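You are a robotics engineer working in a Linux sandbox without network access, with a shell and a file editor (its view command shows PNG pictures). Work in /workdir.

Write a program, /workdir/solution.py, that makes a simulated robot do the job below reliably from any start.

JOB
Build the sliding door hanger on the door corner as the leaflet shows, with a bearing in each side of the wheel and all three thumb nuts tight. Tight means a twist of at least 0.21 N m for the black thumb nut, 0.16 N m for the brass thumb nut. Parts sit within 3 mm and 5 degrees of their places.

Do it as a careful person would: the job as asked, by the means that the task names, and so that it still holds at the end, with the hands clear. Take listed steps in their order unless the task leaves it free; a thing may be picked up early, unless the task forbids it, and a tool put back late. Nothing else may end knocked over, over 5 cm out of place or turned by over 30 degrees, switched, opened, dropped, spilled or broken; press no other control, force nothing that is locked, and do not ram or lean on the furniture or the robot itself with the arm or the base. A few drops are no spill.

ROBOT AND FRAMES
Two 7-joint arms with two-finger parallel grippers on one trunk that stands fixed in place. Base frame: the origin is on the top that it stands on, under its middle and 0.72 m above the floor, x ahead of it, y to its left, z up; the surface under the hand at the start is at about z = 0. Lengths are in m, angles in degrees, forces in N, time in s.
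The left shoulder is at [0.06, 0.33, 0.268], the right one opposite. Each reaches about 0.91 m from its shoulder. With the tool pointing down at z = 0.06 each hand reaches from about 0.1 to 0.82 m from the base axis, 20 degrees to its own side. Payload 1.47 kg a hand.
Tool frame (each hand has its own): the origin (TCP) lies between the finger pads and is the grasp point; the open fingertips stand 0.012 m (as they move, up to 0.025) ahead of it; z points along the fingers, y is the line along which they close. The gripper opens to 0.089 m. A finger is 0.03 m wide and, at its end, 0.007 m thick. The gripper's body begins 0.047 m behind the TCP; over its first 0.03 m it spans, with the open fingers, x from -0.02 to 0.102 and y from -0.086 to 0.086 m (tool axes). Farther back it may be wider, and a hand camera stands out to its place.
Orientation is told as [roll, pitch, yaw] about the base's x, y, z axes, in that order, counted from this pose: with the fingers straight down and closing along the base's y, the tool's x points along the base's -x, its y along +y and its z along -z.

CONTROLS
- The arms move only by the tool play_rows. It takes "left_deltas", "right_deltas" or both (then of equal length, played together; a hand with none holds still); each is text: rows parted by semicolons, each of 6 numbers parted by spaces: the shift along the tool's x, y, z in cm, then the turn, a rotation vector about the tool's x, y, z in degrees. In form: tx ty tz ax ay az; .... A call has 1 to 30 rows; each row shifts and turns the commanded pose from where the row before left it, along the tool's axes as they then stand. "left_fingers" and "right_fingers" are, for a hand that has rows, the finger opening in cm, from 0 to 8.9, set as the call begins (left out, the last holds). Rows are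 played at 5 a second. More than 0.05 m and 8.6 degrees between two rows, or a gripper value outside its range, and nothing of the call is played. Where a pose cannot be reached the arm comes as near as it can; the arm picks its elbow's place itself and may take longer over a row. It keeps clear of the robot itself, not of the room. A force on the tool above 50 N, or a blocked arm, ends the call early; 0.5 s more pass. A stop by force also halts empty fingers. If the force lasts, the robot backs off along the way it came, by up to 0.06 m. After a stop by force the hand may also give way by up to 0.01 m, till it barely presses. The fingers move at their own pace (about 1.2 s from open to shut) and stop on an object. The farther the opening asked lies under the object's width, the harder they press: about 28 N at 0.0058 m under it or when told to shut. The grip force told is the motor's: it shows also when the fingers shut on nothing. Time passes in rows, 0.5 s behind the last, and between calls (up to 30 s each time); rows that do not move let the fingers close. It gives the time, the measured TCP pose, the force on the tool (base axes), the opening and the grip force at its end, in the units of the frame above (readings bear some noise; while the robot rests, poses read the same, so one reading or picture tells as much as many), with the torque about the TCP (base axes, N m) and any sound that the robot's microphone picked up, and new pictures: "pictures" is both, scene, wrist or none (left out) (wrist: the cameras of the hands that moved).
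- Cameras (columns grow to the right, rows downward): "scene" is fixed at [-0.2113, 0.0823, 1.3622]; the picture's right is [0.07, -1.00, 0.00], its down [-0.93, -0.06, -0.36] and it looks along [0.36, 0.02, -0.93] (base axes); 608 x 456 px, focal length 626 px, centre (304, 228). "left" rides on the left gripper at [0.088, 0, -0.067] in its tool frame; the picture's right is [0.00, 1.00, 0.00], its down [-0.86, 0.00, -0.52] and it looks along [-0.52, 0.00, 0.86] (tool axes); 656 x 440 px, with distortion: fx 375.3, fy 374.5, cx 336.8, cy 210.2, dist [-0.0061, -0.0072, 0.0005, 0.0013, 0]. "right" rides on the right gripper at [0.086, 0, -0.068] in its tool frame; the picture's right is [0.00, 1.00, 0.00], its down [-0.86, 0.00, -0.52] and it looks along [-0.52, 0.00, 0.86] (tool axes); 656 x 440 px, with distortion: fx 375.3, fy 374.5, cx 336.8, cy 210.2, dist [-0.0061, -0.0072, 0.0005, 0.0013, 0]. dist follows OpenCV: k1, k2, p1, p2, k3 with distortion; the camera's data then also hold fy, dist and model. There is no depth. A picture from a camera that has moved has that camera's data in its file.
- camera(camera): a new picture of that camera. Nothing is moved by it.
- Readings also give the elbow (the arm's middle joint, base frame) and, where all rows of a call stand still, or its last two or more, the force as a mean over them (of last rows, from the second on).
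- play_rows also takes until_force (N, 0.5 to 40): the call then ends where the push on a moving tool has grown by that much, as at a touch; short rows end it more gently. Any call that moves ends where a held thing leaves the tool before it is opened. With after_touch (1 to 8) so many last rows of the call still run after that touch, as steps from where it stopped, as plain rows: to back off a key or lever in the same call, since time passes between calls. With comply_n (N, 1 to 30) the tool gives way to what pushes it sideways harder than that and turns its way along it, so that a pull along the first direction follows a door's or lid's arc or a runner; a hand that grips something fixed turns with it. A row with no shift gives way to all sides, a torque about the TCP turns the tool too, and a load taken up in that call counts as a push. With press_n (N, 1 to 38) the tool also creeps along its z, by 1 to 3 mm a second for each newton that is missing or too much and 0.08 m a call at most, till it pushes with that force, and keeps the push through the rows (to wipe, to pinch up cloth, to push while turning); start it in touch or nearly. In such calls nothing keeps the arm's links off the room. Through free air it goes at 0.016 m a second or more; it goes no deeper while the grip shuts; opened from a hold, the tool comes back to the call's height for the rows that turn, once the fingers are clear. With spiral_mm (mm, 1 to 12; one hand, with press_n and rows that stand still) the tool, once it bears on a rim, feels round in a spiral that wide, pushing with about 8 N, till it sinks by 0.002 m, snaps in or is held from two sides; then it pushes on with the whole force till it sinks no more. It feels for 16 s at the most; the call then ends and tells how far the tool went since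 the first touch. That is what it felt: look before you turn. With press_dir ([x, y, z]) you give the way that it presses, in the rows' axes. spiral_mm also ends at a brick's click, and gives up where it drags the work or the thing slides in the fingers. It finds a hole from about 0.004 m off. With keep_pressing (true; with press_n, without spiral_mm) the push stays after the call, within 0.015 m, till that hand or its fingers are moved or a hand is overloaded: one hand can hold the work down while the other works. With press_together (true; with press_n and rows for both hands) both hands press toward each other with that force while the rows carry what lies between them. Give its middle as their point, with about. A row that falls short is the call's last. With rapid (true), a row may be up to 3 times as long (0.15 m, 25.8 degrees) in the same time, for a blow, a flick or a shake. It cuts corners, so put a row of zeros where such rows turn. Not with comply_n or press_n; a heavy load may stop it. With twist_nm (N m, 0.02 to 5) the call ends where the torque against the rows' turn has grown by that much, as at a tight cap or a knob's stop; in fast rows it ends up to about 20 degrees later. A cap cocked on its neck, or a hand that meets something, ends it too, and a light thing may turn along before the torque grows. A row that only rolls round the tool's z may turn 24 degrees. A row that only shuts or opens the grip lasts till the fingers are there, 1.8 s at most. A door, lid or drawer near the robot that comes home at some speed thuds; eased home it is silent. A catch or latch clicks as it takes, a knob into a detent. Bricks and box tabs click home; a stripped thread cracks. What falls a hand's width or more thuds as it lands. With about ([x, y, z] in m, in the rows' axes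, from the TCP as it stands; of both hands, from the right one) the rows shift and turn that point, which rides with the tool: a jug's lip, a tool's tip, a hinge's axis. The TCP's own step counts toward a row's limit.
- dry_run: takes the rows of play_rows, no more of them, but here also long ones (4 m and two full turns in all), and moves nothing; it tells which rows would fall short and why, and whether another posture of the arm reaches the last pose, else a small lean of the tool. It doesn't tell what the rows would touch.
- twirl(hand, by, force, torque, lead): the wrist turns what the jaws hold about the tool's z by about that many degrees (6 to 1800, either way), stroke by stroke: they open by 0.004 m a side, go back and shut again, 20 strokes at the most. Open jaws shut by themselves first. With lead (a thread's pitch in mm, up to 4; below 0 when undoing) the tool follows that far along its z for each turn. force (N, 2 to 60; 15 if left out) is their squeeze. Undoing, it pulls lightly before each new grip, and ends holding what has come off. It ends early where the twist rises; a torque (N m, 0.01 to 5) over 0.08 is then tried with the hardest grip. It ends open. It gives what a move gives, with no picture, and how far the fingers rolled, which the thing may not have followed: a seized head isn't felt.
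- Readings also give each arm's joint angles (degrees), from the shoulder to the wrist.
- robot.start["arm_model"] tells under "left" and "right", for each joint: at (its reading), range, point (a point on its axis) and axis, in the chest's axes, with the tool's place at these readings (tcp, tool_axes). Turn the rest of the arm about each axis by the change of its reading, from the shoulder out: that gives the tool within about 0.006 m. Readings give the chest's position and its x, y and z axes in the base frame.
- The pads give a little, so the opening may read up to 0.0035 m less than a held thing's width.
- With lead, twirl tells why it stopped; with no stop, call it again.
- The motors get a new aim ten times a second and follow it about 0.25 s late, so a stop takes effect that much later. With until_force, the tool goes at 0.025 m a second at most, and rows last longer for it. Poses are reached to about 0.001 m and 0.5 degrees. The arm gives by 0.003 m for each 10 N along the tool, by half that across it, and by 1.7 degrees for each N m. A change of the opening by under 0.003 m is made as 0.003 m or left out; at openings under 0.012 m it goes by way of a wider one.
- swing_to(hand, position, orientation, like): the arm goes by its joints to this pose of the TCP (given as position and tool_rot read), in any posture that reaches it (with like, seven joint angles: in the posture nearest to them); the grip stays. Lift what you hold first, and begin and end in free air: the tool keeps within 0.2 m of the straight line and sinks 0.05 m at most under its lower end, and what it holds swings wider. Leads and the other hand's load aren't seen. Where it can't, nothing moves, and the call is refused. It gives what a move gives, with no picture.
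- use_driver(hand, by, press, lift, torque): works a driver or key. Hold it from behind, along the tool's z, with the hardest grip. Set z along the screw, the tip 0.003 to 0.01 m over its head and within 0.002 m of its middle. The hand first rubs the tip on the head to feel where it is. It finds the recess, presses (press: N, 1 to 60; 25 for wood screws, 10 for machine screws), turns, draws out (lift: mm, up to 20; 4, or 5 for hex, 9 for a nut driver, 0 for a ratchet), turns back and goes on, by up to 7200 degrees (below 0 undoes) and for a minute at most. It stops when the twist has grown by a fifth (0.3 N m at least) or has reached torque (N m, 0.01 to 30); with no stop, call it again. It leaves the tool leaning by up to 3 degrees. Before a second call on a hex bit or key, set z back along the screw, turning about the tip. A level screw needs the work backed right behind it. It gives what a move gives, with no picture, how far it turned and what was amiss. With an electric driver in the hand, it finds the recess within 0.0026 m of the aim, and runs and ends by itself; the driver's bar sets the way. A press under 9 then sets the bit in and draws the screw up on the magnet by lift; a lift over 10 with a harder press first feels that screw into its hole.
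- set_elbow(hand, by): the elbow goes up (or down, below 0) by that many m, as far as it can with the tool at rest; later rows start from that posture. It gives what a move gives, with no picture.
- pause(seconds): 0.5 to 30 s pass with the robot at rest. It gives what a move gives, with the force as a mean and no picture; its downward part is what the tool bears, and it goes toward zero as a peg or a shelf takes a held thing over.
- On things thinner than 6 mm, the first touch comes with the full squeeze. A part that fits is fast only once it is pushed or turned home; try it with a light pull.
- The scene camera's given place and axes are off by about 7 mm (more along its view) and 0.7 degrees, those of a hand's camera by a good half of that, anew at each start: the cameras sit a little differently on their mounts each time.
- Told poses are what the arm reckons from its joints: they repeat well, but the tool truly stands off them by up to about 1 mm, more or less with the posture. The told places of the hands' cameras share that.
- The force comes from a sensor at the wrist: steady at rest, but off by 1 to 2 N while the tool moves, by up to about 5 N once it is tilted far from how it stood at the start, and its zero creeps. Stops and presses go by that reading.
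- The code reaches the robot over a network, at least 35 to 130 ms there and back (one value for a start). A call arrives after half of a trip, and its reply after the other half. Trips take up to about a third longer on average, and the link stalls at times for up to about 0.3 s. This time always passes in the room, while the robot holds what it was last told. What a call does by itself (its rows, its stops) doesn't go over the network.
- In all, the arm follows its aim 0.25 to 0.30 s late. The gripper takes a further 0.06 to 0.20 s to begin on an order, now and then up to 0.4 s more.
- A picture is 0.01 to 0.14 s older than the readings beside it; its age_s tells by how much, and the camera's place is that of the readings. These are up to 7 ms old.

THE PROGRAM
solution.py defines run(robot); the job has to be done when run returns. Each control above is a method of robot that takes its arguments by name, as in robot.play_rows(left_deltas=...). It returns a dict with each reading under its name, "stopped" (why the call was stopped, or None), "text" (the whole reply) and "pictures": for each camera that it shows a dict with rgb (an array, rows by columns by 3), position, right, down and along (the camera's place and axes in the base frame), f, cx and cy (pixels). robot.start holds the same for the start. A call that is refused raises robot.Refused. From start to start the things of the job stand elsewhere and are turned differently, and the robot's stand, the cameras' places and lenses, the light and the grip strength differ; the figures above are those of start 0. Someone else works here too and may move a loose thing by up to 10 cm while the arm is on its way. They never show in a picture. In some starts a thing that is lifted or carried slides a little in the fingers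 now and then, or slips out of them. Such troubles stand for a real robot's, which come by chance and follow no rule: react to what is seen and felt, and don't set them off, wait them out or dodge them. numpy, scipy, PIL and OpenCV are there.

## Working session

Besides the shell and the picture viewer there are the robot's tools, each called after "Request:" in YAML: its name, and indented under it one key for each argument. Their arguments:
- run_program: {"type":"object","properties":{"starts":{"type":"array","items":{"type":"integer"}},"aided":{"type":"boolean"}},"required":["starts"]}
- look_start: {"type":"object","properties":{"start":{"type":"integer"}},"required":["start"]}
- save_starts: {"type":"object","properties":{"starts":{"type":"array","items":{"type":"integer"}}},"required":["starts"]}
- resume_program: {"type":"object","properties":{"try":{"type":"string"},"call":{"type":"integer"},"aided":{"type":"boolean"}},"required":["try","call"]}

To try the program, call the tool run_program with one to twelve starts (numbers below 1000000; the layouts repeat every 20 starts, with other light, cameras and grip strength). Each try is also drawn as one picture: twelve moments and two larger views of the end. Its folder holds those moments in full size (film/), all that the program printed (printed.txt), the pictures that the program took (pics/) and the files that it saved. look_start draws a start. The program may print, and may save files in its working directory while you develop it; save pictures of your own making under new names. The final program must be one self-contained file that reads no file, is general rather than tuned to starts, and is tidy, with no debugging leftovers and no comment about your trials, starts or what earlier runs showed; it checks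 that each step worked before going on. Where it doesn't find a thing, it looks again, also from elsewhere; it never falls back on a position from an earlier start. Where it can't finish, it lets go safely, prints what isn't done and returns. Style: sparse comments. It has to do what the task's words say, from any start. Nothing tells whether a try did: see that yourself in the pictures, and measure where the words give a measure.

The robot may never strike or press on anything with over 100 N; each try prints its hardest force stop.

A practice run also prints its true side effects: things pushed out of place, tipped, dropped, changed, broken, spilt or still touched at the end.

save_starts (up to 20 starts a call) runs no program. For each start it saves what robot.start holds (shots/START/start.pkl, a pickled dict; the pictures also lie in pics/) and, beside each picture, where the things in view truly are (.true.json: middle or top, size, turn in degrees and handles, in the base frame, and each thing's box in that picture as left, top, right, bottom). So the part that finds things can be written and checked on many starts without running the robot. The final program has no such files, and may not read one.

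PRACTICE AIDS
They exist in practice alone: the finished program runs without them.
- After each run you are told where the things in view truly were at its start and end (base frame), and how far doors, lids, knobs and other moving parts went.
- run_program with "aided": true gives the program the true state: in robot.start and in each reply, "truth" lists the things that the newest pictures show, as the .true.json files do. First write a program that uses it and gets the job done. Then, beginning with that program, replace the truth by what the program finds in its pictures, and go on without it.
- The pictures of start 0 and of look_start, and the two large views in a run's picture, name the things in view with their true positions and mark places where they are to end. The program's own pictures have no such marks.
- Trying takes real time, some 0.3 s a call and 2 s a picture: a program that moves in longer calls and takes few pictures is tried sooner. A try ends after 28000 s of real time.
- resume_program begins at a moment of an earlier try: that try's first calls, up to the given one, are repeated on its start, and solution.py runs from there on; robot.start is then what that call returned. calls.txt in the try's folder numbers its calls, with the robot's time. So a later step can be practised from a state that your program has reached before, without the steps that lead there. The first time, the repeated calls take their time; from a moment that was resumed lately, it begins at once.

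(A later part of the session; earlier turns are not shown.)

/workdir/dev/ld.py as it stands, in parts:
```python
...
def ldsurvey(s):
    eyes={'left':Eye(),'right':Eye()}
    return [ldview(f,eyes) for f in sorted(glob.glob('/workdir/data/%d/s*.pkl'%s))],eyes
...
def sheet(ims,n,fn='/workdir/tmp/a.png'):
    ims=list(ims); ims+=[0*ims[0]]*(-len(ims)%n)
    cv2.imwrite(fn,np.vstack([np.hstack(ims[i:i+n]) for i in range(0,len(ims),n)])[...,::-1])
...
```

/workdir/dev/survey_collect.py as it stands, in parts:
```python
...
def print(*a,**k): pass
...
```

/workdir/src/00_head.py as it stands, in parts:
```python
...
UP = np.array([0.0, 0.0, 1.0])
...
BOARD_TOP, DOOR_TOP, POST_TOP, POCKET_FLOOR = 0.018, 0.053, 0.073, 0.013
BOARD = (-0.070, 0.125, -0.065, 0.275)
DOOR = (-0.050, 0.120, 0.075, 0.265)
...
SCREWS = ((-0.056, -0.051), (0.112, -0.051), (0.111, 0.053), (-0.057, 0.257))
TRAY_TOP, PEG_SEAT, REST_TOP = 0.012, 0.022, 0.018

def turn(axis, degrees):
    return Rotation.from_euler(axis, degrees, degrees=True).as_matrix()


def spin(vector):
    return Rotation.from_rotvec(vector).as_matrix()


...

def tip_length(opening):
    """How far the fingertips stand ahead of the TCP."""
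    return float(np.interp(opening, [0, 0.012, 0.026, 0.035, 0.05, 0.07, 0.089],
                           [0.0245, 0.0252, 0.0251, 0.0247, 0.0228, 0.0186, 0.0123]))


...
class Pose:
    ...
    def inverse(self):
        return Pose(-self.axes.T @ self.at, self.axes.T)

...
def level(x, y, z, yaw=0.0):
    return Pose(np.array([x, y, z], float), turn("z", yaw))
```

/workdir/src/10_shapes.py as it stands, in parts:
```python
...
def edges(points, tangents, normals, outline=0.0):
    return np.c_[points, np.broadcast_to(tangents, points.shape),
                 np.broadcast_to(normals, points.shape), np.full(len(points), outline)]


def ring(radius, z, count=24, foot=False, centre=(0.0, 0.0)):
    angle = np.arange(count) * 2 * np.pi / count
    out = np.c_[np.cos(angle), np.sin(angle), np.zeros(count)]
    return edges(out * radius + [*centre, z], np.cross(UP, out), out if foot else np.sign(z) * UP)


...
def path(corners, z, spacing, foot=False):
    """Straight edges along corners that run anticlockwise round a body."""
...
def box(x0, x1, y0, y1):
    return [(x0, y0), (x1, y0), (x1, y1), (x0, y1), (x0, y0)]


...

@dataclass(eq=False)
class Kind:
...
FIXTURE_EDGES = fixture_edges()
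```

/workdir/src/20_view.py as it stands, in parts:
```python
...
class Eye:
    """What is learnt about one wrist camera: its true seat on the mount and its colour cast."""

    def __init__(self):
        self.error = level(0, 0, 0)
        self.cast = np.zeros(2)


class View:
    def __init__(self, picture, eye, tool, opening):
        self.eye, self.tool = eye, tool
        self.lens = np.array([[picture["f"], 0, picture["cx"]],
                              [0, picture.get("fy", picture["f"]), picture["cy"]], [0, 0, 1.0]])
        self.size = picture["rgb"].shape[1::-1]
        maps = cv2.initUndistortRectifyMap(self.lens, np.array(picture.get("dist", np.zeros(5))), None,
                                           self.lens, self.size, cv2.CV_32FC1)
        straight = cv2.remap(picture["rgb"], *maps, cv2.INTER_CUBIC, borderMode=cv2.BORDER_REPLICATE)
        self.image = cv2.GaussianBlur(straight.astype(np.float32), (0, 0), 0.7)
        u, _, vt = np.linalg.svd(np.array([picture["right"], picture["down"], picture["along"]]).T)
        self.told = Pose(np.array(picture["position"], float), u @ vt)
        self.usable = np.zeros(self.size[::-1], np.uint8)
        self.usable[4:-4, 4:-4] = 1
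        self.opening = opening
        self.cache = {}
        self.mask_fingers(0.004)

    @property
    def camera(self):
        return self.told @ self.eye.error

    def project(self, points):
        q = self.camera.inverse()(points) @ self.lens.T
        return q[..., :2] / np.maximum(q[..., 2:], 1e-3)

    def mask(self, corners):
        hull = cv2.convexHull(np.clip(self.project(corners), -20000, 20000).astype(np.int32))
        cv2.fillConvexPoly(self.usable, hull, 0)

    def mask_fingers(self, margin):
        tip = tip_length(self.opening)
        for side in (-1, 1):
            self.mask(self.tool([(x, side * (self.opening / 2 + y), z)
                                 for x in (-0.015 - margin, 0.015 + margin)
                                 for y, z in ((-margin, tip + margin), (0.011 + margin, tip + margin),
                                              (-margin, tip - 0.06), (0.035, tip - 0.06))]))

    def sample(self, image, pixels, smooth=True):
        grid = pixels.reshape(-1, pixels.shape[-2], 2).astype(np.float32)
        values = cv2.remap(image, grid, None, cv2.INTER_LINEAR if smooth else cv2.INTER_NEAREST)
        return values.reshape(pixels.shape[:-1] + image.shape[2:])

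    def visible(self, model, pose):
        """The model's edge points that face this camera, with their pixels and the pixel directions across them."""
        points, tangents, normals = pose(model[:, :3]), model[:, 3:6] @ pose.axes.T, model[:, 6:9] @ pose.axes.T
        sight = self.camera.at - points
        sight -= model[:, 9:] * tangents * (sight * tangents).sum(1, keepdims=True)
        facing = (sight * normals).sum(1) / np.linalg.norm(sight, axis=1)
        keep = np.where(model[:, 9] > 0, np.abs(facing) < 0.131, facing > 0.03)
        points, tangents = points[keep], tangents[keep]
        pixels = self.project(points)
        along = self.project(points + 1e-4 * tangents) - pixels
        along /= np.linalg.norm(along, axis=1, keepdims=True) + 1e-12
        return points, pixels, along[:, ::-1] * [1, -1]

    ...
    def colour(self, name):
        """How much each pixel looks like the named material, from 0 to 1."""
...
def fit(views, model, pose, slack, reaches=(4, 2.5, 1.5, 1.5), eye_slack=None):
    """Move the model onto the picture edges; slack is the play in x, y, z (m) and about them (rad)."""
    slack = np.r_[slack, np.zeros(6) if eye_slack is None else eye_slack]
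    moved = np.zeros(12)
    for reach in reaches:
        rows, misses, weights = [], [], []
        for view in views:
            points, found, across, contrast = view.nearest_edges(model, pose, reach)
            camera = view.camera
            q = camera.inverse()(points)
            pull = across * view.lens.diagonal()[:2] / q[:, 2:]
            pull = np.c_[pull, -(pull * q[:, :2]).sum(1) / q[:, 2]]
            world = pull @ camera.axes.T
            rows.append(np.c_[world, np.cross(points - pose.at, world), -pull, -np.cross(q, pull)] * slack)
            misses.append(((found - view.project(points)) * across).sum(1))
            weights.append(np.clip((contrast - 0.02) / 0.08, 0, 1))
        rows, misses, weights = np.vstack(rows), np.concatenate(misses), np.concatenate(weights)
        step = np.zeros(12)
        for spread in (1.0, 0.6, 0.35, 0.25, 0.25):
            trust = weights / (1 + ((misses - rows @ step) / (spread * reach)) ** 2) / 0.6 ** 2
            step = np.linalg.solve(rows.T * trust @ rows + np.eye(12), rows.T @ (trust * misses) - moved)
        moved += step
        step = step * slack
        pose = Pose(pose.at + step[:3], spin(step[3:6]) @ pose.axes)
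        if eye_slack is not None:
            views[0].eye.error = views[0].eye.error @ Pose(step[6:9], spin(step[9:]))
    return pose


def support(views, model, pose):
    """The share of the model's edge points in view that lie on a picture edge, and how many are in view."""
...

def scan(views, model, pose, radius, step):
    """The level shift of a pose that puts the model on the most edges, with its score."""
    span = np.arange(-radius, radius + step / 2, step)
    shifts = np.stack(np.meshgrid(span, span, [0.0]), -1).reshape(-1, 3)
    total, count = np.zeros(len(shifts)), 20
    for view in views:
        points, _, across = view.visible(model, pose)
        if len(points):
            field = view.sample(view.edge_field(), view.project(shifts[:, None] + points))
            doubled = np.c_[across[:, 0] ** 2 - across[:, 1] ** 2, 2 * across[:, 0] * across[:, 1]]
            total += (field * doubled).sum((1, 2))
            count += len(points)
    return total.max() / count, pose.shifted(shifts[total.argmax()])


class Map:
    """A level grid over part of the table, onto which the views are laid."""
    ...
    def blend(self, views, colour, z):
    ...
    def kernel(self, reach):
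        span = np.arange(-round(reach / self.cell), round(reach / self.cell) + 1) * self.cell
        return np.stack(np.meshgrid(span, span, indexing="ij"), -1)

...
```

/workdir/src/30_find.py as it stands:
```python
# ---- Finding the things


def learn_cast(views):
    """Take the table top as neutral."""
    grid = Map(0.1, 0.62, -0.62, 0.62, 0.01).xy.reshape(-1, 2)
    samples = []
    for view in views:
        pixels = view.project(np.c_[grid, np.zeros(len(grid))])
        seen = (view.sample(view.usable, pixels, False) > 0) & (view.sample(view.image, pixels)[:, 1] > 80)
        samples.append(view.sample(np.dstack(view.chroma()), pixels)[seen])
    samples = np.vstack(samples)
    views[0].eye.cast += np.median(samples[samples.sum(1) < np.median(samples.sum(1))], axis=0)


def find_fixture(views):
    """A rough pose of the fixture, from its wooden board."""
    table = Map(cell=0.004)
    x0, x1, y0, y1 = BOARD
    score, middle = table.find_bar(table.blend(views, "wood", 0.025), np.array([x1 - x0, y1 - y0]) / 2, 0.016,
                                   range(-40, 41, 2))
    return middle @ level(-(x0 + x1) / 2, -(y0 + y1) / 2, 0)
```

View /workdir/tmp/a.png

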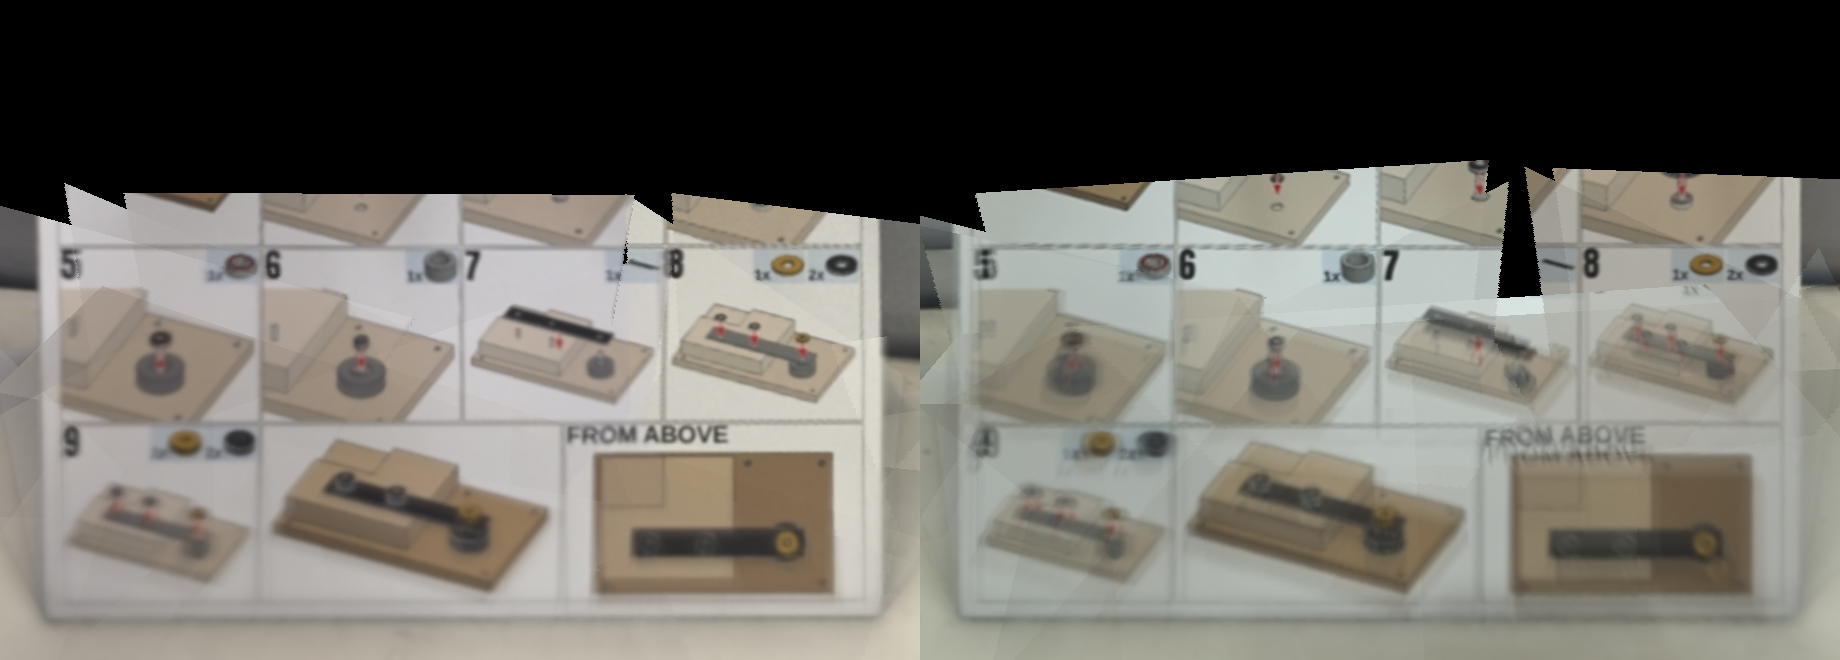

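```bash
cd /workdir; python - <<'E'
import re
s=open('src/20_view.py').read()
s=s.replace('''def scan(views, model, pose, radius, step):
    """The level shift of a pose that puts the model on the most edges, with its score."""
    span = np.arange(-radius, radius + step / 2, step)
    shifts = np.stack(np.meshgrid(span, span, [0.0]), -1).reshape(-1, 3)
''','''def lattice(x_reach, x_step, y_reach=None, y_step=None):
    spans = [np.arange(-round(reach / step), round(reach / step) + 1) * step
             for reach, step in ((x_reach, x_step), (y_reach or x_reach, y_step or x_step))]
    return np.stack(np.meshgrid(*spans, [0.0]), -1).reshape(-1, 3)


def scan(views, model, pose, shifts):
    """The shifted pose that puts the model on the most edges, with its score."""
''')
s=s.replace('''        self.opening = opening
        self.cache = {}
''','''        self.opening = opening
        self.fixture = None
        self.cache = {}
''')
s=s.replace('''facing > 0.03)
''','''facing > 0.03) & ~self.behind_door(points)
''')
s=s.replace('''    def sample(self, image''','''    def behind_door(self, points):
        if self.fixture is None:
            return np.zeros(len(points), bool)
        eye = self.camera.at
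        crossing = eye + (points - eye) * (eye[2] - DOOR_TOP) / np.maximum(eye[2] - points[:, 2:], 1e-3)
        return (points[:, 2] < DOOR_TOP - 0.014) & within(self.fixture.inverse()(crossing), DOOR)

    def sample(self, image''')
open('src/20_view.py','w').write(s)
s=open('src/00_head.py').read()
s=s.replace('''def tip_length''','''def within(points, bounds, margin=0.0):
    x, y = np.asarray(points)[..., 0], np.asarray(points)[..., 1]
    return (x > bounds[0] - margin) & (x < bounds[1] + margin) & (y > bounds[2] - margin) & (y < bounds[3] + margin)


def tip_length''')
s=s.replace('''TRAY_TOP, PEG''','''LEAFLET_LEAN, LEAFLET_HALF, LEAFLET_TOP, LEAFLET_DEPTH = 28.0, 0.21, 0.265, 0.195
TRAY_TOP, PEG''')
open('src/00_head.py','w').write(s)
s=open('src/10_shapes.py').read()
s=s.replace('''@dataclass(eq=False)''','''def leaflet_edges(rows_only=False):
    """The sheet's rim and printed panels, in a frame on the middle of its lower edge."""
    lines = [[(s, -0.2), (s, 0.2)] for s in (0.0, 0.0985, 0.187)]
    if not rows_only:
        lines += [[(0, y), (0.2, y)] for y in (-LEAFLET_HALF, 0.0995, LEAFLET_HALF)]
        lines += [[(0.1, y), (0.2, y)] for y in (-0.0015, -0.1025)] + [box(0.0125, 0.0835, -0.1865, -0.0675)]
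    flat = np.vstack([path(line, 0.0, 0.03 if rows_only else 0.012) for line in lines])
    raised = turn("y", LEAFLET_LEAN - 90).T
    return edges(flat[:, :3] @ raised, flat[:, 3:6] @ raised, UP @ raised)


@dataclass(eq=False)''')
open('src/10_shapes.py','w').write(s)
E
cat >> src/30_find.py <<'E'


def calibrate(views, fixture):
    """Fit the fixture and this camera's seat together."""
    for view in views:
        view.fixture = fixture
    return fit(views, FIXTURE_EDGES, fixture, [0.01, 0.01, 0, 0, 0, 0.03], (14, 12, 10, 8, 6, 5, 4, 3, 2, 2, 1.5),
               eye_slack=[0.005] * 3 + [0.008] * 3)


def find_leaflet(views, fixture):
    rows, whole = leaflet_edges(rows_only=True), leaflet_edges()
    near = fixture.at[0] + BOARD[1]
    guesses = [scan(views, rows, level(near + 0.15, y, 0, yaw), lattice(0.145, 0.003, 0.1, 0.1))
               for y in (-0.2, 0.0, 0.2) for yaw in np.arange(-21, 22, 1.5)]
    guesses.sort(key=lambda guess: -guess[0])
    guesses = [scan(views, whole, pose, lattice(0.004, 0.002, 0.2, 0.002) @ pose.axes.T) for _, pose in guesses[:6]]
    pose = fit(views, whole, max(guesses, key=lambda guess: guess[0])[1], [0.01, 0.01, 0, 0, 0, 0.03])
    return pose, support(views, whole, pose)[0]
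E
sed -i '/^def calib(s)/,$d' dev/ld.py; cat >> dev/ld.py <<'E'
def calib(s,verbose=False):
    vs,eyes=ldsurvey(s)
    for h in eyes: learn_cast([v for v in vs if v.hand==h])
    f0=find_fixture(vs); fs=[]
    for h in eyes:
        hv=[v for v in vs if v.hand==h]; f=calibrate(hv,f0); fs.append(f); e=eyes[h].error
        if verbose: print(s,h[0],f0.at[:2]*1e3,f0.yaw,f.at[:2]*1e3,round(f.yaw,2),e.at*1e3,np.degrees(Rotation.from_matrix(e.axes).as_rotvec()),np.array(support(hv,FIXTURE_EDGES,f)))
    f=level(*(fs[0].at+fs[1].at)/2,(fs[0].yaw+fs[1].yaw)/2)
    for v in vs: v.fixture=f
    return vs,f
def truths(s):
    T=[]
    L=[t for f in glob.glob('/workdir/data/%d/s*.pkl'%s) for t in pickle.load(open(f,'rb'))['truth']]
    for t in L:
        if not any(u['name']==t['name'] and np.linalg.norm(np.subtract(u['centre'],t['centre']))<0.01 for u in T): T.append(t)
    return T
E
cat > tmp/t1.py <<'E'
exec(open('/workdir/dev/ld.py').read())
for s in range(100,120):
    vs,f=calib(s,True); t0=time.time()
    L,q=find_leaflet(vs,f); t=[t for t in truths(s) if t['name']=='leaflet'][0]
    print('      leaflet',(L([0.096,0,0])[:2]-t['centre'][:2])*1e3,round(L.yaw-t['yaw']-90,1),round(q,2),round(time.time()-t0,1))
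E
python tmp/t1.py
```

```text
100 l [400.5  27. ] 0.0 [400.43  24.97] -0.0 [-1.22  0.51 -7.96] [-0.03  0.08  0.11] [   0.73 1095.  ]
100 r [400.5  27. ] 0.0 [399.96  25.85] 0.1 [ 0.33  2.68 -2.11] [ 0.05 -0.13 -0.5 ] [  0.74 660.  ]
      leaflet [0.59 0.9 ] 0.3 0.61 2.3
101 l [404.5 -77. ] 0.0 [399.13 -76.4 ] -0.06 [2.7  8.57 0.13] [ 0.23 -0.23  0.56] [   0.67 1005.  ]
101 r [404.5 -77. ] 0.0 [400.28 -73.84] 0.07 [ 0.7   1.15 -3.57] [-0.17 -0.3  -0.41] [  0.7 891. ]
      leaflet [2.51 0.57] -0.1 0.51 2.2
102 l [304.5  23. ] 0.0 [299.51  24.28] -0.01 [-6.17  1.44  2.14] [ 0.18 -0.25 -0.04] [   0.68 1108.  ]
102 r [304.5  23. ] 0.0 [299.61  25.41] -0.07 [-1.92  0.49 -4.03] [ 0.23  0.09 -0.03] [  0.75 729.  ]
      leaflet [-0.45  0.09] 0.7 0.49 2.1
103 l [400.5 -81. ] 0.0 [400.95 -75.  ] 0.09 [ 4.87  1.53 -3.55] [0.04 0.2  0.23] [  0.72 993.  ]
103 r [400.5 -81. ] 0.0 [398.37 -75.85] 0.1 [4.8  2.73 8.04] [0.45 0.01 0.23] [  0.61 879.  ]
      leaflet [ 1.24 -0.66] -0.5 0.52 2.1
104 l [400.5 -77. ] 0.0 [399.75 -74.41] 0.14 [-1.27  3.35  0.82] [-0.39 -0.39 -0.16] [  0.69 984.  ]
104 r [400.5 -77. ] 0.0 [400.05 -74.35] 0.1 [ 1.97  0.05 -7.99] [-0.23 -0.12  0.01] [  0.72 879.  ]
      leaflet [0.43 2.26] 0.4 0.56 2.2
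105 l [ 400.5 -173. ] 0.0 [ 401.4  -174.92] 0.17 [-4.63 -4.41  7.86] [ 0.14  0.08 -0.35] [  0.75 756.  ]
105 r [ 400.5 -173. ] 0.0 [ 401.72 -174.56] -0.05 [  0.61  -4.51 -10.19] [-0.21  0.06 -0.06] [   0.69 1025.  ]
      leaflet [4.34 2.76] 0.4 0.54 2.2
106 l [ 352.5 -125. ] 0.0 [ 349.47 -124.39] -0.03 [ 1.51  1.43 -2.64] [-0.28 -0.33 -0.01] [  0.75 957.  ]
106 r [ 352.5 -125. ] 0.0 [ 350.57 -124.74] 0.16 [2.12 0.42 1.44] [-0.34  0.01  0.03] [  0.68 994.  ]
      leaflet [3.84 0.49] -0.1 0.5 2.3
107 l [400.5  27. ] 0.0 [399.87  24.97] 0.11 [ 0.32  3.25 -1.22] [-0.09  0.23  0.19] [   0.71 1082.  ]
107 r [400.5  27. ] 0.0 [400.93  26.29] 0.18 [ 0.11 -3.18 -3.47] [-0.47  0.25  0.13] [  0.7 663. ]
      leaflet [1.18 2.9 ] 1.0 0.48 2.2
108 l [400.5 -77. ] 0.0 [399.85 -74.11] 0.05 [-0.86  2.52  6.42] [ 0.09 -0.28 -0.03] [  0.7 974. ]
108 r [400.5 -77. ] 0.0 [400.25 -74.51] 0.03 [ 3.91  0.73 -6.3 ] [-0.24  0.16 -0.09] [  0.68 889.  ]
      leaflet [0.45 1.22] 0.6 0.59 2.2
109 l [ 352.5 -125. ] 0.0 [ 349.54 -124.27] 0.12 [-0.01  2.6  -5.28] [0.07 0.18 0.45] [  0.74 974.  ]
109 r [ 352.5 -125. ] 0.0 [ 349.96 -124.66] 0.13 [0.69 3.22 8.87] [-0.45  0.03  0.08] [  0.68 964.  ]
      leaflet [1.98 0.55] -0.3 0.51 2.3
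110 l [ 352.5 -221. ] 0.0 [ 348.02 -225.7 ] -0.02 [5.9  3.72 0.66] [-0.06 -0.43  0.03] [  0.71 740.  ]
110 r [ 352.5 -221. ] 0.0 [ 349.43 -224.89] -0.03 [ 4.89  5.82 -4.45] [-0.02  0.22  0.14] [   0.67 1143.  ]
      leaflet [-0.44  0.05] 0.1 0.52 2.3
111 l [352.5 -77. ] 0.0 [349.76 -74.44] 0.21 [ 5.81  6.14 -3.24] [ 0.1  -0.16  0.14] [   0.72 1013.  ]
111 r [352.5 -77. ] 0.0 [350.49 -74.76] 0.1 [-1.47  1.   -2.78] [-0.05 -0.07  0.18] [  0.72 903.  ]
      leaflet [-0.35  1.44] 0.5 0.52 2.3
112 l [304.5 -29. ] 0.0 [299.   -23.66] 0.03 [-0.49  1.03 -0.68] [-0.06  0.29 -0.  ] [   0.7 1097. ]
112 r [304.5 -29. ] 0.0 [301.75 -23.88] 0.12 [-2.09 -4.35 -4.19] [-0.55 -0.28  0.05] [  0.68 830.  ]
      leaflet [0.38 0.98] -0.1 0.42 2.2
113 l [ 352.5 -121. ] 0.0 [ 350.3  -125.57] 0.07 [ 4.75 -0.06 -8.89] [-0.22  0.19  0.13] [  0.75 964.  ]
113 r [ 352.5 -121. ] 0.0 [ 351.5  -124.33] -0.01 [ 2.02 -0.52  6.08] [-0.48  0.17  0.12] [  0.69 973.  ]
      leaflet [1.18 0.5 ] 0.4 0.45 2.3
114 l [ 304.5 -125. ] 0.0 [ 299.29 -123.95] 0.08 [-2.79  0.44 -4.51] [0.26 0.45 0.19] [  0.74 966.  ]
114 r [ 304.5 -125. ] 0.0 [ 301.03 -124.47] -0.02 [0.66 0.84 6.87] [ 0.3  -0.25  0.02] [  0.73 961.  ]
      leaflet [-0.23  1.79] 0.3 0.46 2.3
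115 l [ 352.5 -125. ] 0.0 [ 349.75 -124.11] 0.01 [-1.4  -2.07 -2.73] [ 0.03  0.42 -0.08] [  0.76 961.  ]
115 r [ 352.5 -125. ] 0.0 [ 350.29 -125.09] 0.04 [-0.63 -0.87  3.7 ] [-0.08 -0.04  0.18] [   0.72 1002.  ]
      leaflet [1.93 0.65] 0.4 0.44 2.2
116 l [ 300.5 -125. ] 0.0 [ 300.84 -123.94] 0.17 [  0.3   -2.04 -13.9 ] [0.52 0.17 0.  ] [  0.75 992.  ]
116 r [ 300.5 -125. ] 0.0 [ 300.76 -125.04] 0.04 [-2.42 -0.56  2.46] [0.14 0.04 0.01] [  0.73 971.  ]
      leaflet [1.59 2.64] 0.7 0.51 2.3
117 l [ 396.5 -169. ] 0.0 [ 399.87 -173.42] 0.12 [ 2.43 -0.38  0.65] [ 0.46  0.02 -0.15] [  0.75 773.  ]
117 r [ 396.5 -169. ] 0.0 [ 400.33 -173.83] 0.13 [ -3.03   0.35 -10.91] [-0.07  0.17  0.29] [   0.69 1037.  ]
      leaflet [0.14 1.36] 0.7 0.62 2.3
118 l [ 352.5 -225. ] 0.0 [ 351.14 -225.91] 0.12 [1.74 2.39 7.32] [0.29 0.18 0.35] [  0.74 715.  ]
118 r [ 352.5 -225. ] 0.0 [ 350.09 -224.8 ] 0.14 [ 1.94  0.35 -2.23] [-0.09  0.23 -0.05] [   0.7 1145. ]
      leaflet [0.63 0.86] 0.1 0.56 2.1
119 l [400.5 -73. ] 0.0 [400.03 -75.21] -0.03 [ 2.95 -0.79  1.3 ] [0.08 0.24 0.08] [  0.7 974. ]
119 r [400.5 -73. ] 0.0 [399.71 -73.39] 0.17 [  0.76   0.89 -10.8 ] [-0.12 -0.17 -0.11] [  0.73 881.  ]
      leaflet [1.4  1.77] 0.0 0.52 2.2
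```

```bash
cd /workdir; cat > tmp/t3.py <<'E'
exec(open('/workdir/dev/ld.py').read())
for s in (103,105,116,117,119,113):
    vs,f=calib(s)
    for h in ('left','right'):
        hv=[v for v in vs if v.hand==h]; K0=hv[0].lens.copy(); o=[];ez=[]
        for k in (0.97,0.98,0.99,1,1.01,1.02,1.03):
            for v in hv: v.lens=K0.copy(); v.lens[0,0]*=k; v.lens[1,1]*=k
            g=fit(hv,FIXTURE_EDGES,f,[.01,.01,0,0,0,.03],(8,6,4,3,2,2,1.5,1.5),[.01]*3+[.02]*3)
            o.append(support(hv,FIXTURE_EDGES,g)[0]*100); ez.append(hv[0].eye.error.at[2]*1e3)
        print(s,h,np.array(o),np.round(ez))
E
python tmp/t3.py
```

```text
103 left [66.14 68.65 70.99 72.65 73.93 73.14 69.75] [  7.   3.   0.  -4.  -7. -11. -15.]
103 right [57.74 59.2  60.34 62.66 63.35 62.34 60.45] [18. 15. 12.  8.  4.  1. -3.]
105 left [68.78 72.44 74.76 75.09 74.7  71.62 68.26] [19. 15. 12.  8.  4.  1. -3.]
105 right [65.13 67.22 68.46 69.01 68.68 67.08 64.41] [  1.  -3.  -6. -10. -14. -18. -21.]
116 left [66.69 70.39 73.31 74.52 74.1  72.34 69.8 ] [ -2.  -6. -10. -14. -18. -21. -25.]
116 right [67.15 69.92 71.94 72.54 71.94 69.16 66.47] [13. 10.  6.  2. -1. -5. -8.]
117 left [68.9  71.95 73.86 75.81 74.91 73.07 69.88] [ 12.   8.   4.   1.  -3.  -7. -10.]
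117 right [63.93 66.02 68.22 69.56 70.29 69.29 67.01] [ -0.  -4.  -7. -11. -15. -18. -22.]
119 left [62.15 65.69 68.68 69.77 70.28 69.41 66.86] [12.  8.  5.  1. -2. -6. -9.]
119 right [67.02 69.74 71.92 73.14 73.26 71.85 69.  ] [  0.  -3.  -7. -11. -15. -18. -22.]
113 left [66.48 69.73 73.21 75.42 75.52 73.47 70.9 ] [  2.  -1.  -5.  -9. -13. -16. -20.]
113 right [62.32 64.96 67.69 69.06 68.45 66.78 63.86] [17. 13. 10.  6.  3. -1. -5.]
```

```bash
cd /workdir; python - <<'E'
s=open('src/20_view.py').read()
s=s.replace('''its true seat on the mount and its colour cast."""''','''its true seat on the mount, focal length and colour cast."""''')
s=s.replace('''        self.cast = np.zeros(2)
''','''        self.zoom = 1.0
        self.cast = np.zeros(2)
''')
s=s.replace('''        self.lens = np.array([[picture["f"], 0, picture["cx"]],
                              [0, picture.get("fy", picture["f"]), picture["cy"]], [0, 0, 1.0]])''','''        self.told_lens = np.array([[picture["f"], 0, picture["cx"]],
                                   [0, picture.get("fy", picture["f"]), picture["cy"]], [0, 0, 1.0]])''')
s=s.replace('''cv2.initUndistortRectifyMap(self.lens, np.array(picture.get("dist", np.zeros(5))), None,
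                                           self.lens, self.size''','''cv2.initUndistortRectifyMap(self.told_lens, np.array(picture.get("dist", np.zeros(5))), None,
                                           self.told_lens, self.size''')
s=s.replace('''    def project(self''','''    @property
    def lens(self):
        return self.told_lens * [self.eye.zoom, self.eye.zoom, 1]

    def project(self''')
s=s.replace('''np.zeros(6) if eye_slack is None else eye_slack]
    moved = np.zeros(12)''','''np.zeros(7) if eye_slack is None else eye_slack]
    moved = np.zeros(13)''')
s=s.replace('''-pull, -np.cross(q, pull)] * slack)''','''-pull, -np.cross(q, pull),
                              -pull[:, 2] * q[:, 2]] * slack)''')
s=s.replace("np.zeros(12)","np.zeros(13)").replace("np.eye(12)","np.eye(13)")
s=s.replace('''Pose(step[6:9], spin(step[9:]))
''','''Pose(step[6:9], spin(step[9:12]))
            views[0].eye.zoom *= 1 + step[12]
''')
s=s.replace('''        self.usable = np.zeros(self.size[::-1], np.uint8)
        self.usable[4:-4, 4:-4] = 1
        self.opening = opening
        self.fixture = None
        self.cache = {}
        self.mask_fingers(0.004)
''','''        self.opening = opening
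        self.fixture = None
        self.mask_fingers(0.004)
''')
s=s.replace('''        tip = tip_length(self.opening)
''','''        self.cache = {}
        self.usable = np.zeros(self.size[::-1], np.uint8)
        self.usable[4:-4, 4:-4] = 1
        tip = tip_length(self.opening)
''')
s=s.replace('''((-margin, tip + margin), (0.011 + margin, tip + margin),
                                              (-margin, tip - 0.06), (0.035, tip - 0.06))''','''((-margin, tip + margin), (0.009 + margin, tip + margin),
                                              (-margin, tip - 0.06), (0.022 + margin, tip - 0.06))''')
open('src/20_view.py','w').write(s)
s=open('src/30_find.py').read()
s=s.replace("[0.005] * 3 + [0.008] * 3)","[0.004, 0.004, 0.008] + [0.008] * 3 + [0.004])")
open('src/30_find.py','w').write(s)
E
cat >> src/30_find.py <<'E'


def leaflet_corners(leaflet):
    slope = np.tan(np.radians(LEAFLET_LEAN))
    return leaflet([(x, y, z) for y in (-LEAFLET_HALF, LEAFLET_HALF)
                    for x, z in ((0, 0), (LEAFLET_DEPTH, 0), (LEAFLET_TOP * slope, LEAFLET_TOP))])


@dataclass(eq=False)
class Part:
    kind: Kind
    pose: Pose
    score: float

    @property
    def floor(self):
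        """The height of its lowest point."""
        tilt = np.radians(self.pose.tilt)
        return self.pose.at[2] - self.kind.height / 2 * np.cos(tilt) - self.kind.radius * np.sin(tilt)

    def covers(self, point, margin):
        x, y, _ = self.pose.inverse()(point) if self.kind is STRAP else point - self.pose.at
        if self.kind is STRAP:
            return abs(x) < 0.02 + margin and abs(y) < 0.1225 + margin
        return np.hypot(x, y) < self.kind.radius + margin


def colour_match(views, kind, pose):
    """How well the part's upper face has its colour."""
    if kind.colour == "steel":
        return 1.0
    if kind is STRAP:
        spots = lattice(0.012, 0.012, 0.11, 0.02)
    else:
        spots = ring(0.0092 if kind is BEARING else (kind.radius + kind.bore) / 2, 0, 16)[:, :3]
    spots = pose(spots + UP * kind.height / 2)
    total, count = 0.0, 2.0
    for view in views:
        pixels = view.project(spots)
        seen = (view.sample(view.usable, pixels, False) > 0) & ~view.behind_door(spots)
        total += view.sample(view.colour(kind.colour), pixels)[seen].sum() / 255
        count += seen.sum()
    return min(1.0, total / count / 0.6)


def settle(views, kind, pose, slack, reaches=(2.5, 2, 1.5)):
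    pose = fit(views, kind.edges, pose, slack, reaches)
    return Part(kind, pose, support(views, kind.edges, pose)[0] * colour_match(views, kind, pose))


def floors(kind, point, fixture):
    """The heights on which a part may stand at this place."""
    local = fixture.inverse()(point)
    heights = [] if within(local, BOARD, -0.012) else list(kind.stands_on)
    if within(local, BOARD, 0.008) and not within(local, DOOR, -0.012):
        heights.append(BOARD_TOP)
    if within(local, DOOR, 0.012):
        heights += [DOOR_TOP - 0.012, DOOR_TOP, DOOR_TOP + STRAP.height]
    return heights


def best_views(views, point, count):
    def worth(view):
        seen = view.sample(view.usable, view.project(point + lattice(0.015, 0.015)), False).mean()
        return seen * (1 - view.behind_door(point[None])[0]) / np.linalg.norm(view.camera.at - point)
    return [view for view in sorted(views, key=worth, reverse=True)[:count] if worth(view) > 0]


def blobs(views, colour, table):
    """Places where something compact shows this colour."""
    found = []
    for z in (0.008, 0.023, 0.058):
        image = table.blend(views, colour, z)
        for radius in {"black": (0.014, 0.029), "brass": (0.015,)}.get(colour, (0.011,)):
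            distance = np.linalg.norm(table.kernel(radius + 0.014), axis=2)
            inside, around = distance <= radius, (distance > radius + 0.004) & (distance < radius + 0.014)
            score = cv2.filter2D(image, -1, (inside / inside.sum() - around / around.sum()).astype(np.float32))
            peaks = (score >= cv2.dilate(score, np.ones((11, 11)))) & (score > (0.12 if radius < 0.012 else 0.25))
            found += [(value, np.r_[xy, z]) for value, xy in zip(score[peaks], table.xy[peaks])]
    kept = []
    for _, point in sorted(found, key=lambda item: -item[0]):
        if all(np.linalg.norm(point[:2] - other[:2]) > 0.014 for other in kept):
            kept.append(point)
    return kept[:24]


def identify(views, colour, point, fixture):
    """The best fitting part of this colour near a blob: standing if that fits, else tipped."""
    kinds = [kind for kind in KINDS if kind.colour == colour and kind is not STRAP]
    step = 0.001 + 0.0015 * min(np.linalg.norm(view.camera.at - point) for view in views)
    parts = []
    for kind in kinds:
        guesses = [scan(views, kind.edges, level(*point[:2], floor + kind.height / 2, yaw), lattice(0.016, step))
                   for floor in floors(kind, point, fixture) for yaw in ((0, 20, 40) if kind is BOLT else (0,))]
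        pose = max(guesses, key=lambda guess: guess[0])[1]
        parts.append(settle(views, kind, pose, [0.003, 0.003, 0.0005, 0, 0, 0.3 if kind is BOLT else 0]))
    return parts
E
cat >> dev/ld.py <<'E'
NAMES={'axle bolt':BOLT,'ball bearing':BEARING,'grooved wheel':WHEEL,'steel spacer':SPACER,'hanger strap':STRAP,'black washer':BLACK_WASHER,'brass washer':BRASS_WASHER,'black thumb nut':BLACK_NUT,'brass thumb nut':BRASS_NUT}
def prep(s):
    import os
    fn='/workdir/tmp/cal%d.pkl'%s
    if os.path.exists(fn):
        vs,eyes=ldsurvey(s); E,f,L=pickle.load(open(fn,'rb')); f=Pose(*f); L=Pose(*L)
        for h in eyes: eyes[h].error=Pose(*E[h][:2]); eyes[h].zoom,eyes[h].cast=E[h][2:]
    else:
        vs,f=calib(s); L=find_leaflet(vs,f)[0]
        pickle.dump(({v.hand:(v.eye.error.at,v.eye.error.axes,v.eye.zoom,v.eye.cast) for v in vs},(f.at,f.axes),(L.at,L.axes)),open(fn,'wb'))
    for v in vs: v.fixture=f; v.mask_fingers(0.003); v.mask(leaflet_corners(L))
    return vs,f,L
E
cat > tmp/t4.py <<'E'
exec(open('/workdir/dev/ld.py').read())
s=int(sys.argv[1]); vs,f,L=prep(s); table=Map(); ims=[]
for c in ('black','brass','red','steel'):
    t=time.time(); im=cv2.cvtColor((table.blend(vs,c,0.012)*255).astype(np.uint8),cv2.COLOR_GRAY2RGB)
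    for p in blobs(vs,c,table): cv2.circle(im,tuple(((p[:2]-table.corner)/table.cell).astype(int)[::-1].tolist()),12,(255,0,0),1)
    ims.append(im[::-1,::-1]); print(time.time()-t)
sheet(ims,2)
E
python tmp/t4.py 102
```

```text
1.4227442741394043
0.8516175746917725
0.8872649669647217
0.9147694110870361
```

View /workdir/tmp/a.png

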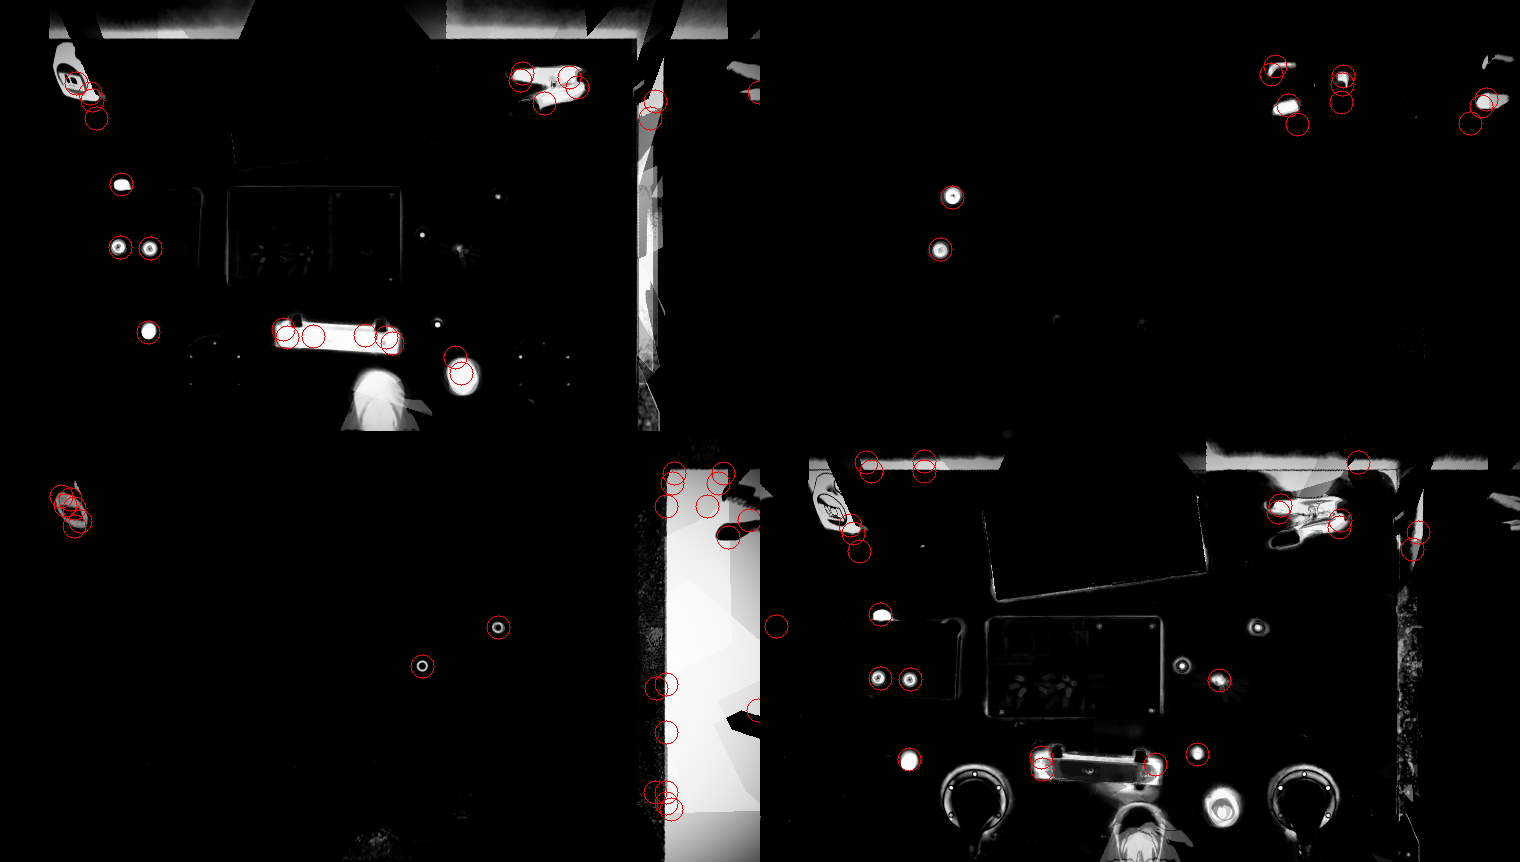

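```bash
cd /workdir; sed -i 's/return kept\[:24\]/return kept[:50]/' src/30_find.py; cat > tmp/t5.py <<'E'
exec(open('/workdir/dev/ld.py').read())
for s in map(int,sys.argv[1:]):
    vs,f,L=prep(s); table=Map(); t0=time.time(); P=[]
    for c in ('black','brass','red','steel'):
        for p in blobs(vs,c,table):
            bv=best_views(vs,p,5)
            if bv: P+=identify(bv,c,p,f)
    T=[t for t in truths(s) if t['name'] in NAMES]; line=''
    for t in T:
        k=NAMES[t['name']]
        if k is STRAP: st=Part(STRAP,level(*t['centre'],t['yaw']+90),1); continue
        near=[p for p in P if np.linalg.norm(p.pose.at[:2]-t['centre'][:2])<0.015]
        good=max([p for p in near if p.kind is k],key=lambda p:p.score,default=None); bad=max([p.score for p in near if p.kind is not k and p.kind.colour==k.colour],default=0)
        line+=' %s %s/%d'%(k.name[:3]+k.name.split()[-1][0], '%d(%.0f)'%(good.score*100,np.linalg.norm(good.pose.at-t['centre'])*1e3) if good else 'MISS',bad*100)
    F=sorted([p for p in P if all(np.linalg.norm(p.pose.at[:2]-t['centre'][:2])>0.03 for t in T) and not st.covers(p.pose.at,0.005)],key=lambda p:-p.score)[:2]
    print(s,line,'| F',[(p.kind.name,int(p.score*100),np.round(p.pose.at,2).tolist()) for p in F],round(time.time()-t0))
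E
(OMP_NUM_THREADS=1 python tmp/t5.py $(seq 100 109) > tmp/o1.txt 2>&1 &  OMP_NUM_THREADS=1 python tmp/t5.py $(seq 110 119) > tmp/o2.txt 2>&1; wait); cat tmp/o1.txt tmp/o2.txt
```

```text
100  axlb 70(0)/47 beab 75(0)/0 beab 72(1)/0 whew 75(1)/55 spas 76(1)/29 blaw 71(2)/49 blaw 72(1)/43 braw 70(1)/43 blan 58(1)/54 blan 51(1)/44 bran 78(1)/62 | F [('black thumb nut', 50, [0.73, 0.61, 0.02]), ('black thumb nut', 49, [0.73, 0.61, 0.02])] 9
101  axlb 72(1)/53 whew 66(1)/55 blaw 73(1)/43 blaw 68(1)/45 braw 70(1)/48 blan 59(1)/53 blan 54(2)/58 bran 74(2)/62 beab 79(1)/0 beab 80(0)/0 spas 75(1)/25 | F [('spacer', 41, [0.73, -0.44, 0.02]), ('spacer', 38, [-0.02, -0.32, 0.02])] 8
102  axlb 63(1)/55 beab 82(1)/0 beab 78(1)/0 whew 76(0)/54 spas 70(1)/28 blaw 72(1)/46 blaw 73(1)/40 braw 76(1)/41 blan 27(7)/28 blan 57(1)/51 bran 68(1)/58 | F [('black thumb nut', 45, [0.62, 0.61, 0.02]), ('spacer', 44, [0.62, 0.57, 0.01])] 9
103  axlb 63(3)/45 beab 57(2)/0 whew 63(2)/52 spas 69(2)/32 blaw 74(1)/49 blaw 76(1)/56 braw 71(1)/42 blan 66(0)/60 blan 56(1)/43 bran 82(1)/63 beab 68(2)/0 | F [('spacer', 46, [0.45, 0.77, 0.0]), ('spacer', 45, [0.45, 0.77, 0.01])] 9
104  axlb 66(1)/54 beab 66(1)/0 beab 78(1)/0 whew 70(1)/48 spas 79(1)/31 blaw 61(2)/38 blaw 68(2)/43 braw 69(1)/45 blan 63(1)/50 blan 59(1)/55 bran 67(1)/59 | F [('spacer', 39, [0.2, 0.16, 0.02]), ('spacer', 37, [0.45, 0.77, 0.0])] 9
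105  axlb 67(2)/50 beab 65(2)/0 beab 73(1)/0 whew 63(1)/48 spas 72(2)/24 blaw 75(1)/59 blaw 74(1)/54 braw 76(1)/43 blan 61(1)/56 blan 61(1)/51 bran 73(1)/61 | F [('axle bolt', 48, [-0.05, -0.72, 0.04]), ('spacer', 41, [0.45, 0.72, 0.0])] 9
106  axlb 61(1)/45 beab 74(1)/0 whew 70(1)/51 blaw 74(0)/54 blaw 73(1)/51 braw 67(1)/43 blan 59(1)/56 blan 63(1)/58 bran 75(1)/64 beab 74(1)/0 spas 70(1)/32 | F [('black washer', 46, [0.7, -0.43, 0.01]), ('black washer', 46, [0.7, -0.43, 0.01])] 9
107  beab 67(1)/0 beab 66(0)/0 whew 63(2)/44 spas 61(1)/28 blaw 65(1)/47 blaw 70(1)/45 braw 68(1)/46 blan 62(1)/56 blan 61(1)/59 bran 73(1)/62 axlb 59(1)/39 | F [('brass thumb nut', 47, [0.69, -0.69, 0.02]), ('brass washer', 44, [0.7, -0.69, 0.01])] 9
108  axlb 68(1)/44 beab 81(0)/0 whew 70(1)/53 spas 81(1)/29 blaw 71(1)/46 blaw 74(1)/51 braw 70(1)/47 blan 61(1)/56 blan 64(2)/54 bran 66(2)/58 beab 78(1)/0 | F [('spacer', 38, [0.19, 0.69, 0.01]), ('spacer', 38, [0.19, 0.69, 0.01])] 9
109  axlb 72(1)/48 beab 79(0)/0 beab 79(1)/0 whew 66(2)/50 spas 72(1)/29 blaw 75(1)/53 blaw 74(1)/55 braw 72(1)/46 blan 66(1)/59 blan 61(2)/56 bran 73(1)/59 | F [('spacer', 48, [0.44, 0.75, 0.0]), ('spacer', 45, [0.43, 0.74, 0.02])] 9
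110  axlb 53(2)/44 beab 79(1)/0 beab 72(1)/0 whew 69(1)/50 spas 75(1)/32 blaw 72(2)/57 blaw 73(2)/52 braw 75(2)/40 blan 59(2)/55 blan 54(1)/52 bran 77(2)/66 | F [('wheel', 43, [0.68, -0.62, 0.01]), ('black thumb nut', 41, [0.7, -0.64, 0.01])] 8
111  axlb 66(1)/47 beab 81(0)/0 beab 81(1)/0 whew 75(1)/53 spas 64(0)/28 blaw 76(2)/45 blaw 66(2)/49 braw 68(2)/46 blan 59(1)/54 blan 63(2)/54 bran 67(2)/65 | F [('spacer', 38, [0.69, -0.51, 0.02]), ('black thumb nut', 36, [0.67, -0.43, 0.02])] 9
112  beab 77(2)/0 whew 72(2)/50 spas 77(2)/30 blaw 70(2)/37 blaw 72(2)/43 braw 71(2)/37 blan 60(1)/58 blan 58(1)/57 bran 65(2)/63 axlb 69(1)/44 beab 77(2)/0 | F [('brass washer', 44, [0.6, -0.75, 0.01]), ('spacer', 42, [0.63, 0.57, 0.01])] 9
113  axlb 68(1)/41 beab 81(1)/0 beab 74(1)/0 whew 71(1)/53 spas 81(2)/27 blaw 74(1)/44 blaw 74(1)/49 braw 71(1)/44 blan 57(1)/54 blan 53(1)/52 bran 60(1)/57 | F [('wheel', 40, [0.69, -0.52, 0.01]), ('spacer', 39, [0.44, 0.75, 0.0])] 9
114  axlb 66(2)/44 beab 79(1)/0 beab 73(0)/0 whew 72(1)/48 spas 79(1)/26 blaw 69(2)/50 blaw 70(1)/52 braw 66(2)/44 blan 71(1)/55 blan 63(2)/62 bran 60(2)/53 | F [('black thumb nut', 45, [0.62, 0.45, 0.02]), ('black thumb nut', 44, [0.62, 0.45, 0.02])] 9
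115  axlb 73(1)/48 beab 78(1)/0 beab 84(0)/0 whew 65(1)/50 spas 82(0)/29 blaw 70(1)/45 blaw 75(1)/55 braw 70(1)/41 blan 67(2)/59 blan 62(1)/53 bran 72(2)/65 | F [('black thumb nut', 49, [0.67, 0.46, 0.02]), ('black thumb nut', 47, [0.69, 0.46, 0.01])] 9
116  axlb 68(1)/50 beab 79(1)/0 beab 80(1)/0 whew 72(1)/55 spas 80(1)/35 blaw 74(2)/48 blaw 71(2)/51 braw 70(1)/42 blan 61(1)/58 blan 63(1)/57 bran 76(1)/59 | F [('spacer', 46, [0.63, 0.47, 0.02]), ('axle bolt', 40, [0.66, 0.13, 0.03])] 9
117  axlb 64(1)/56 beab 67(1)/0 beab 75(2)/0 whew 71(2)/54 spas 53(1)/33 blaw 69(2)/48 blaw 72(2)/56 braw 71(2)/43 blan 62(2)/54 blan 63(2)/55 bran 73(2)/67 | F [('spacer', 46, [0.45, 0.73, 0.0]), ('spacer', 44, [0.45, 0.72, 0.02])] 9
118  axlb 66(1)/50 beab 79(1)/0 beab 68(1)/0 whew 69(1)/53 spas 67(1)/28 blaw 76(2)/55 blaw 69(2)/53 braw 78(1)/39 blan 62(2)/53 blan 50(1)/50 bran 70(1)/59 | F [('axle bolt', 45, [0.65, -0.58, 0.04]), ('axle bolt', 45, [0.65, -0.58, 0.04])] 9
119  axlb 64(1)/46 beab 79(1)/0 beab 82(1)/0 whew 61(1)/47 spas 80(1)/31 blaw 74(1)/42 blaw 72(1)/49 braw 69(0)/42 blan 57(1)/55 blan 62(1)/56 bran 62(1)/37 | F [('spacer', 40, [0.72, -0.43, 0.02]), ('spacer', 39, [0.72, 0.47, 0.0])] 9
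```

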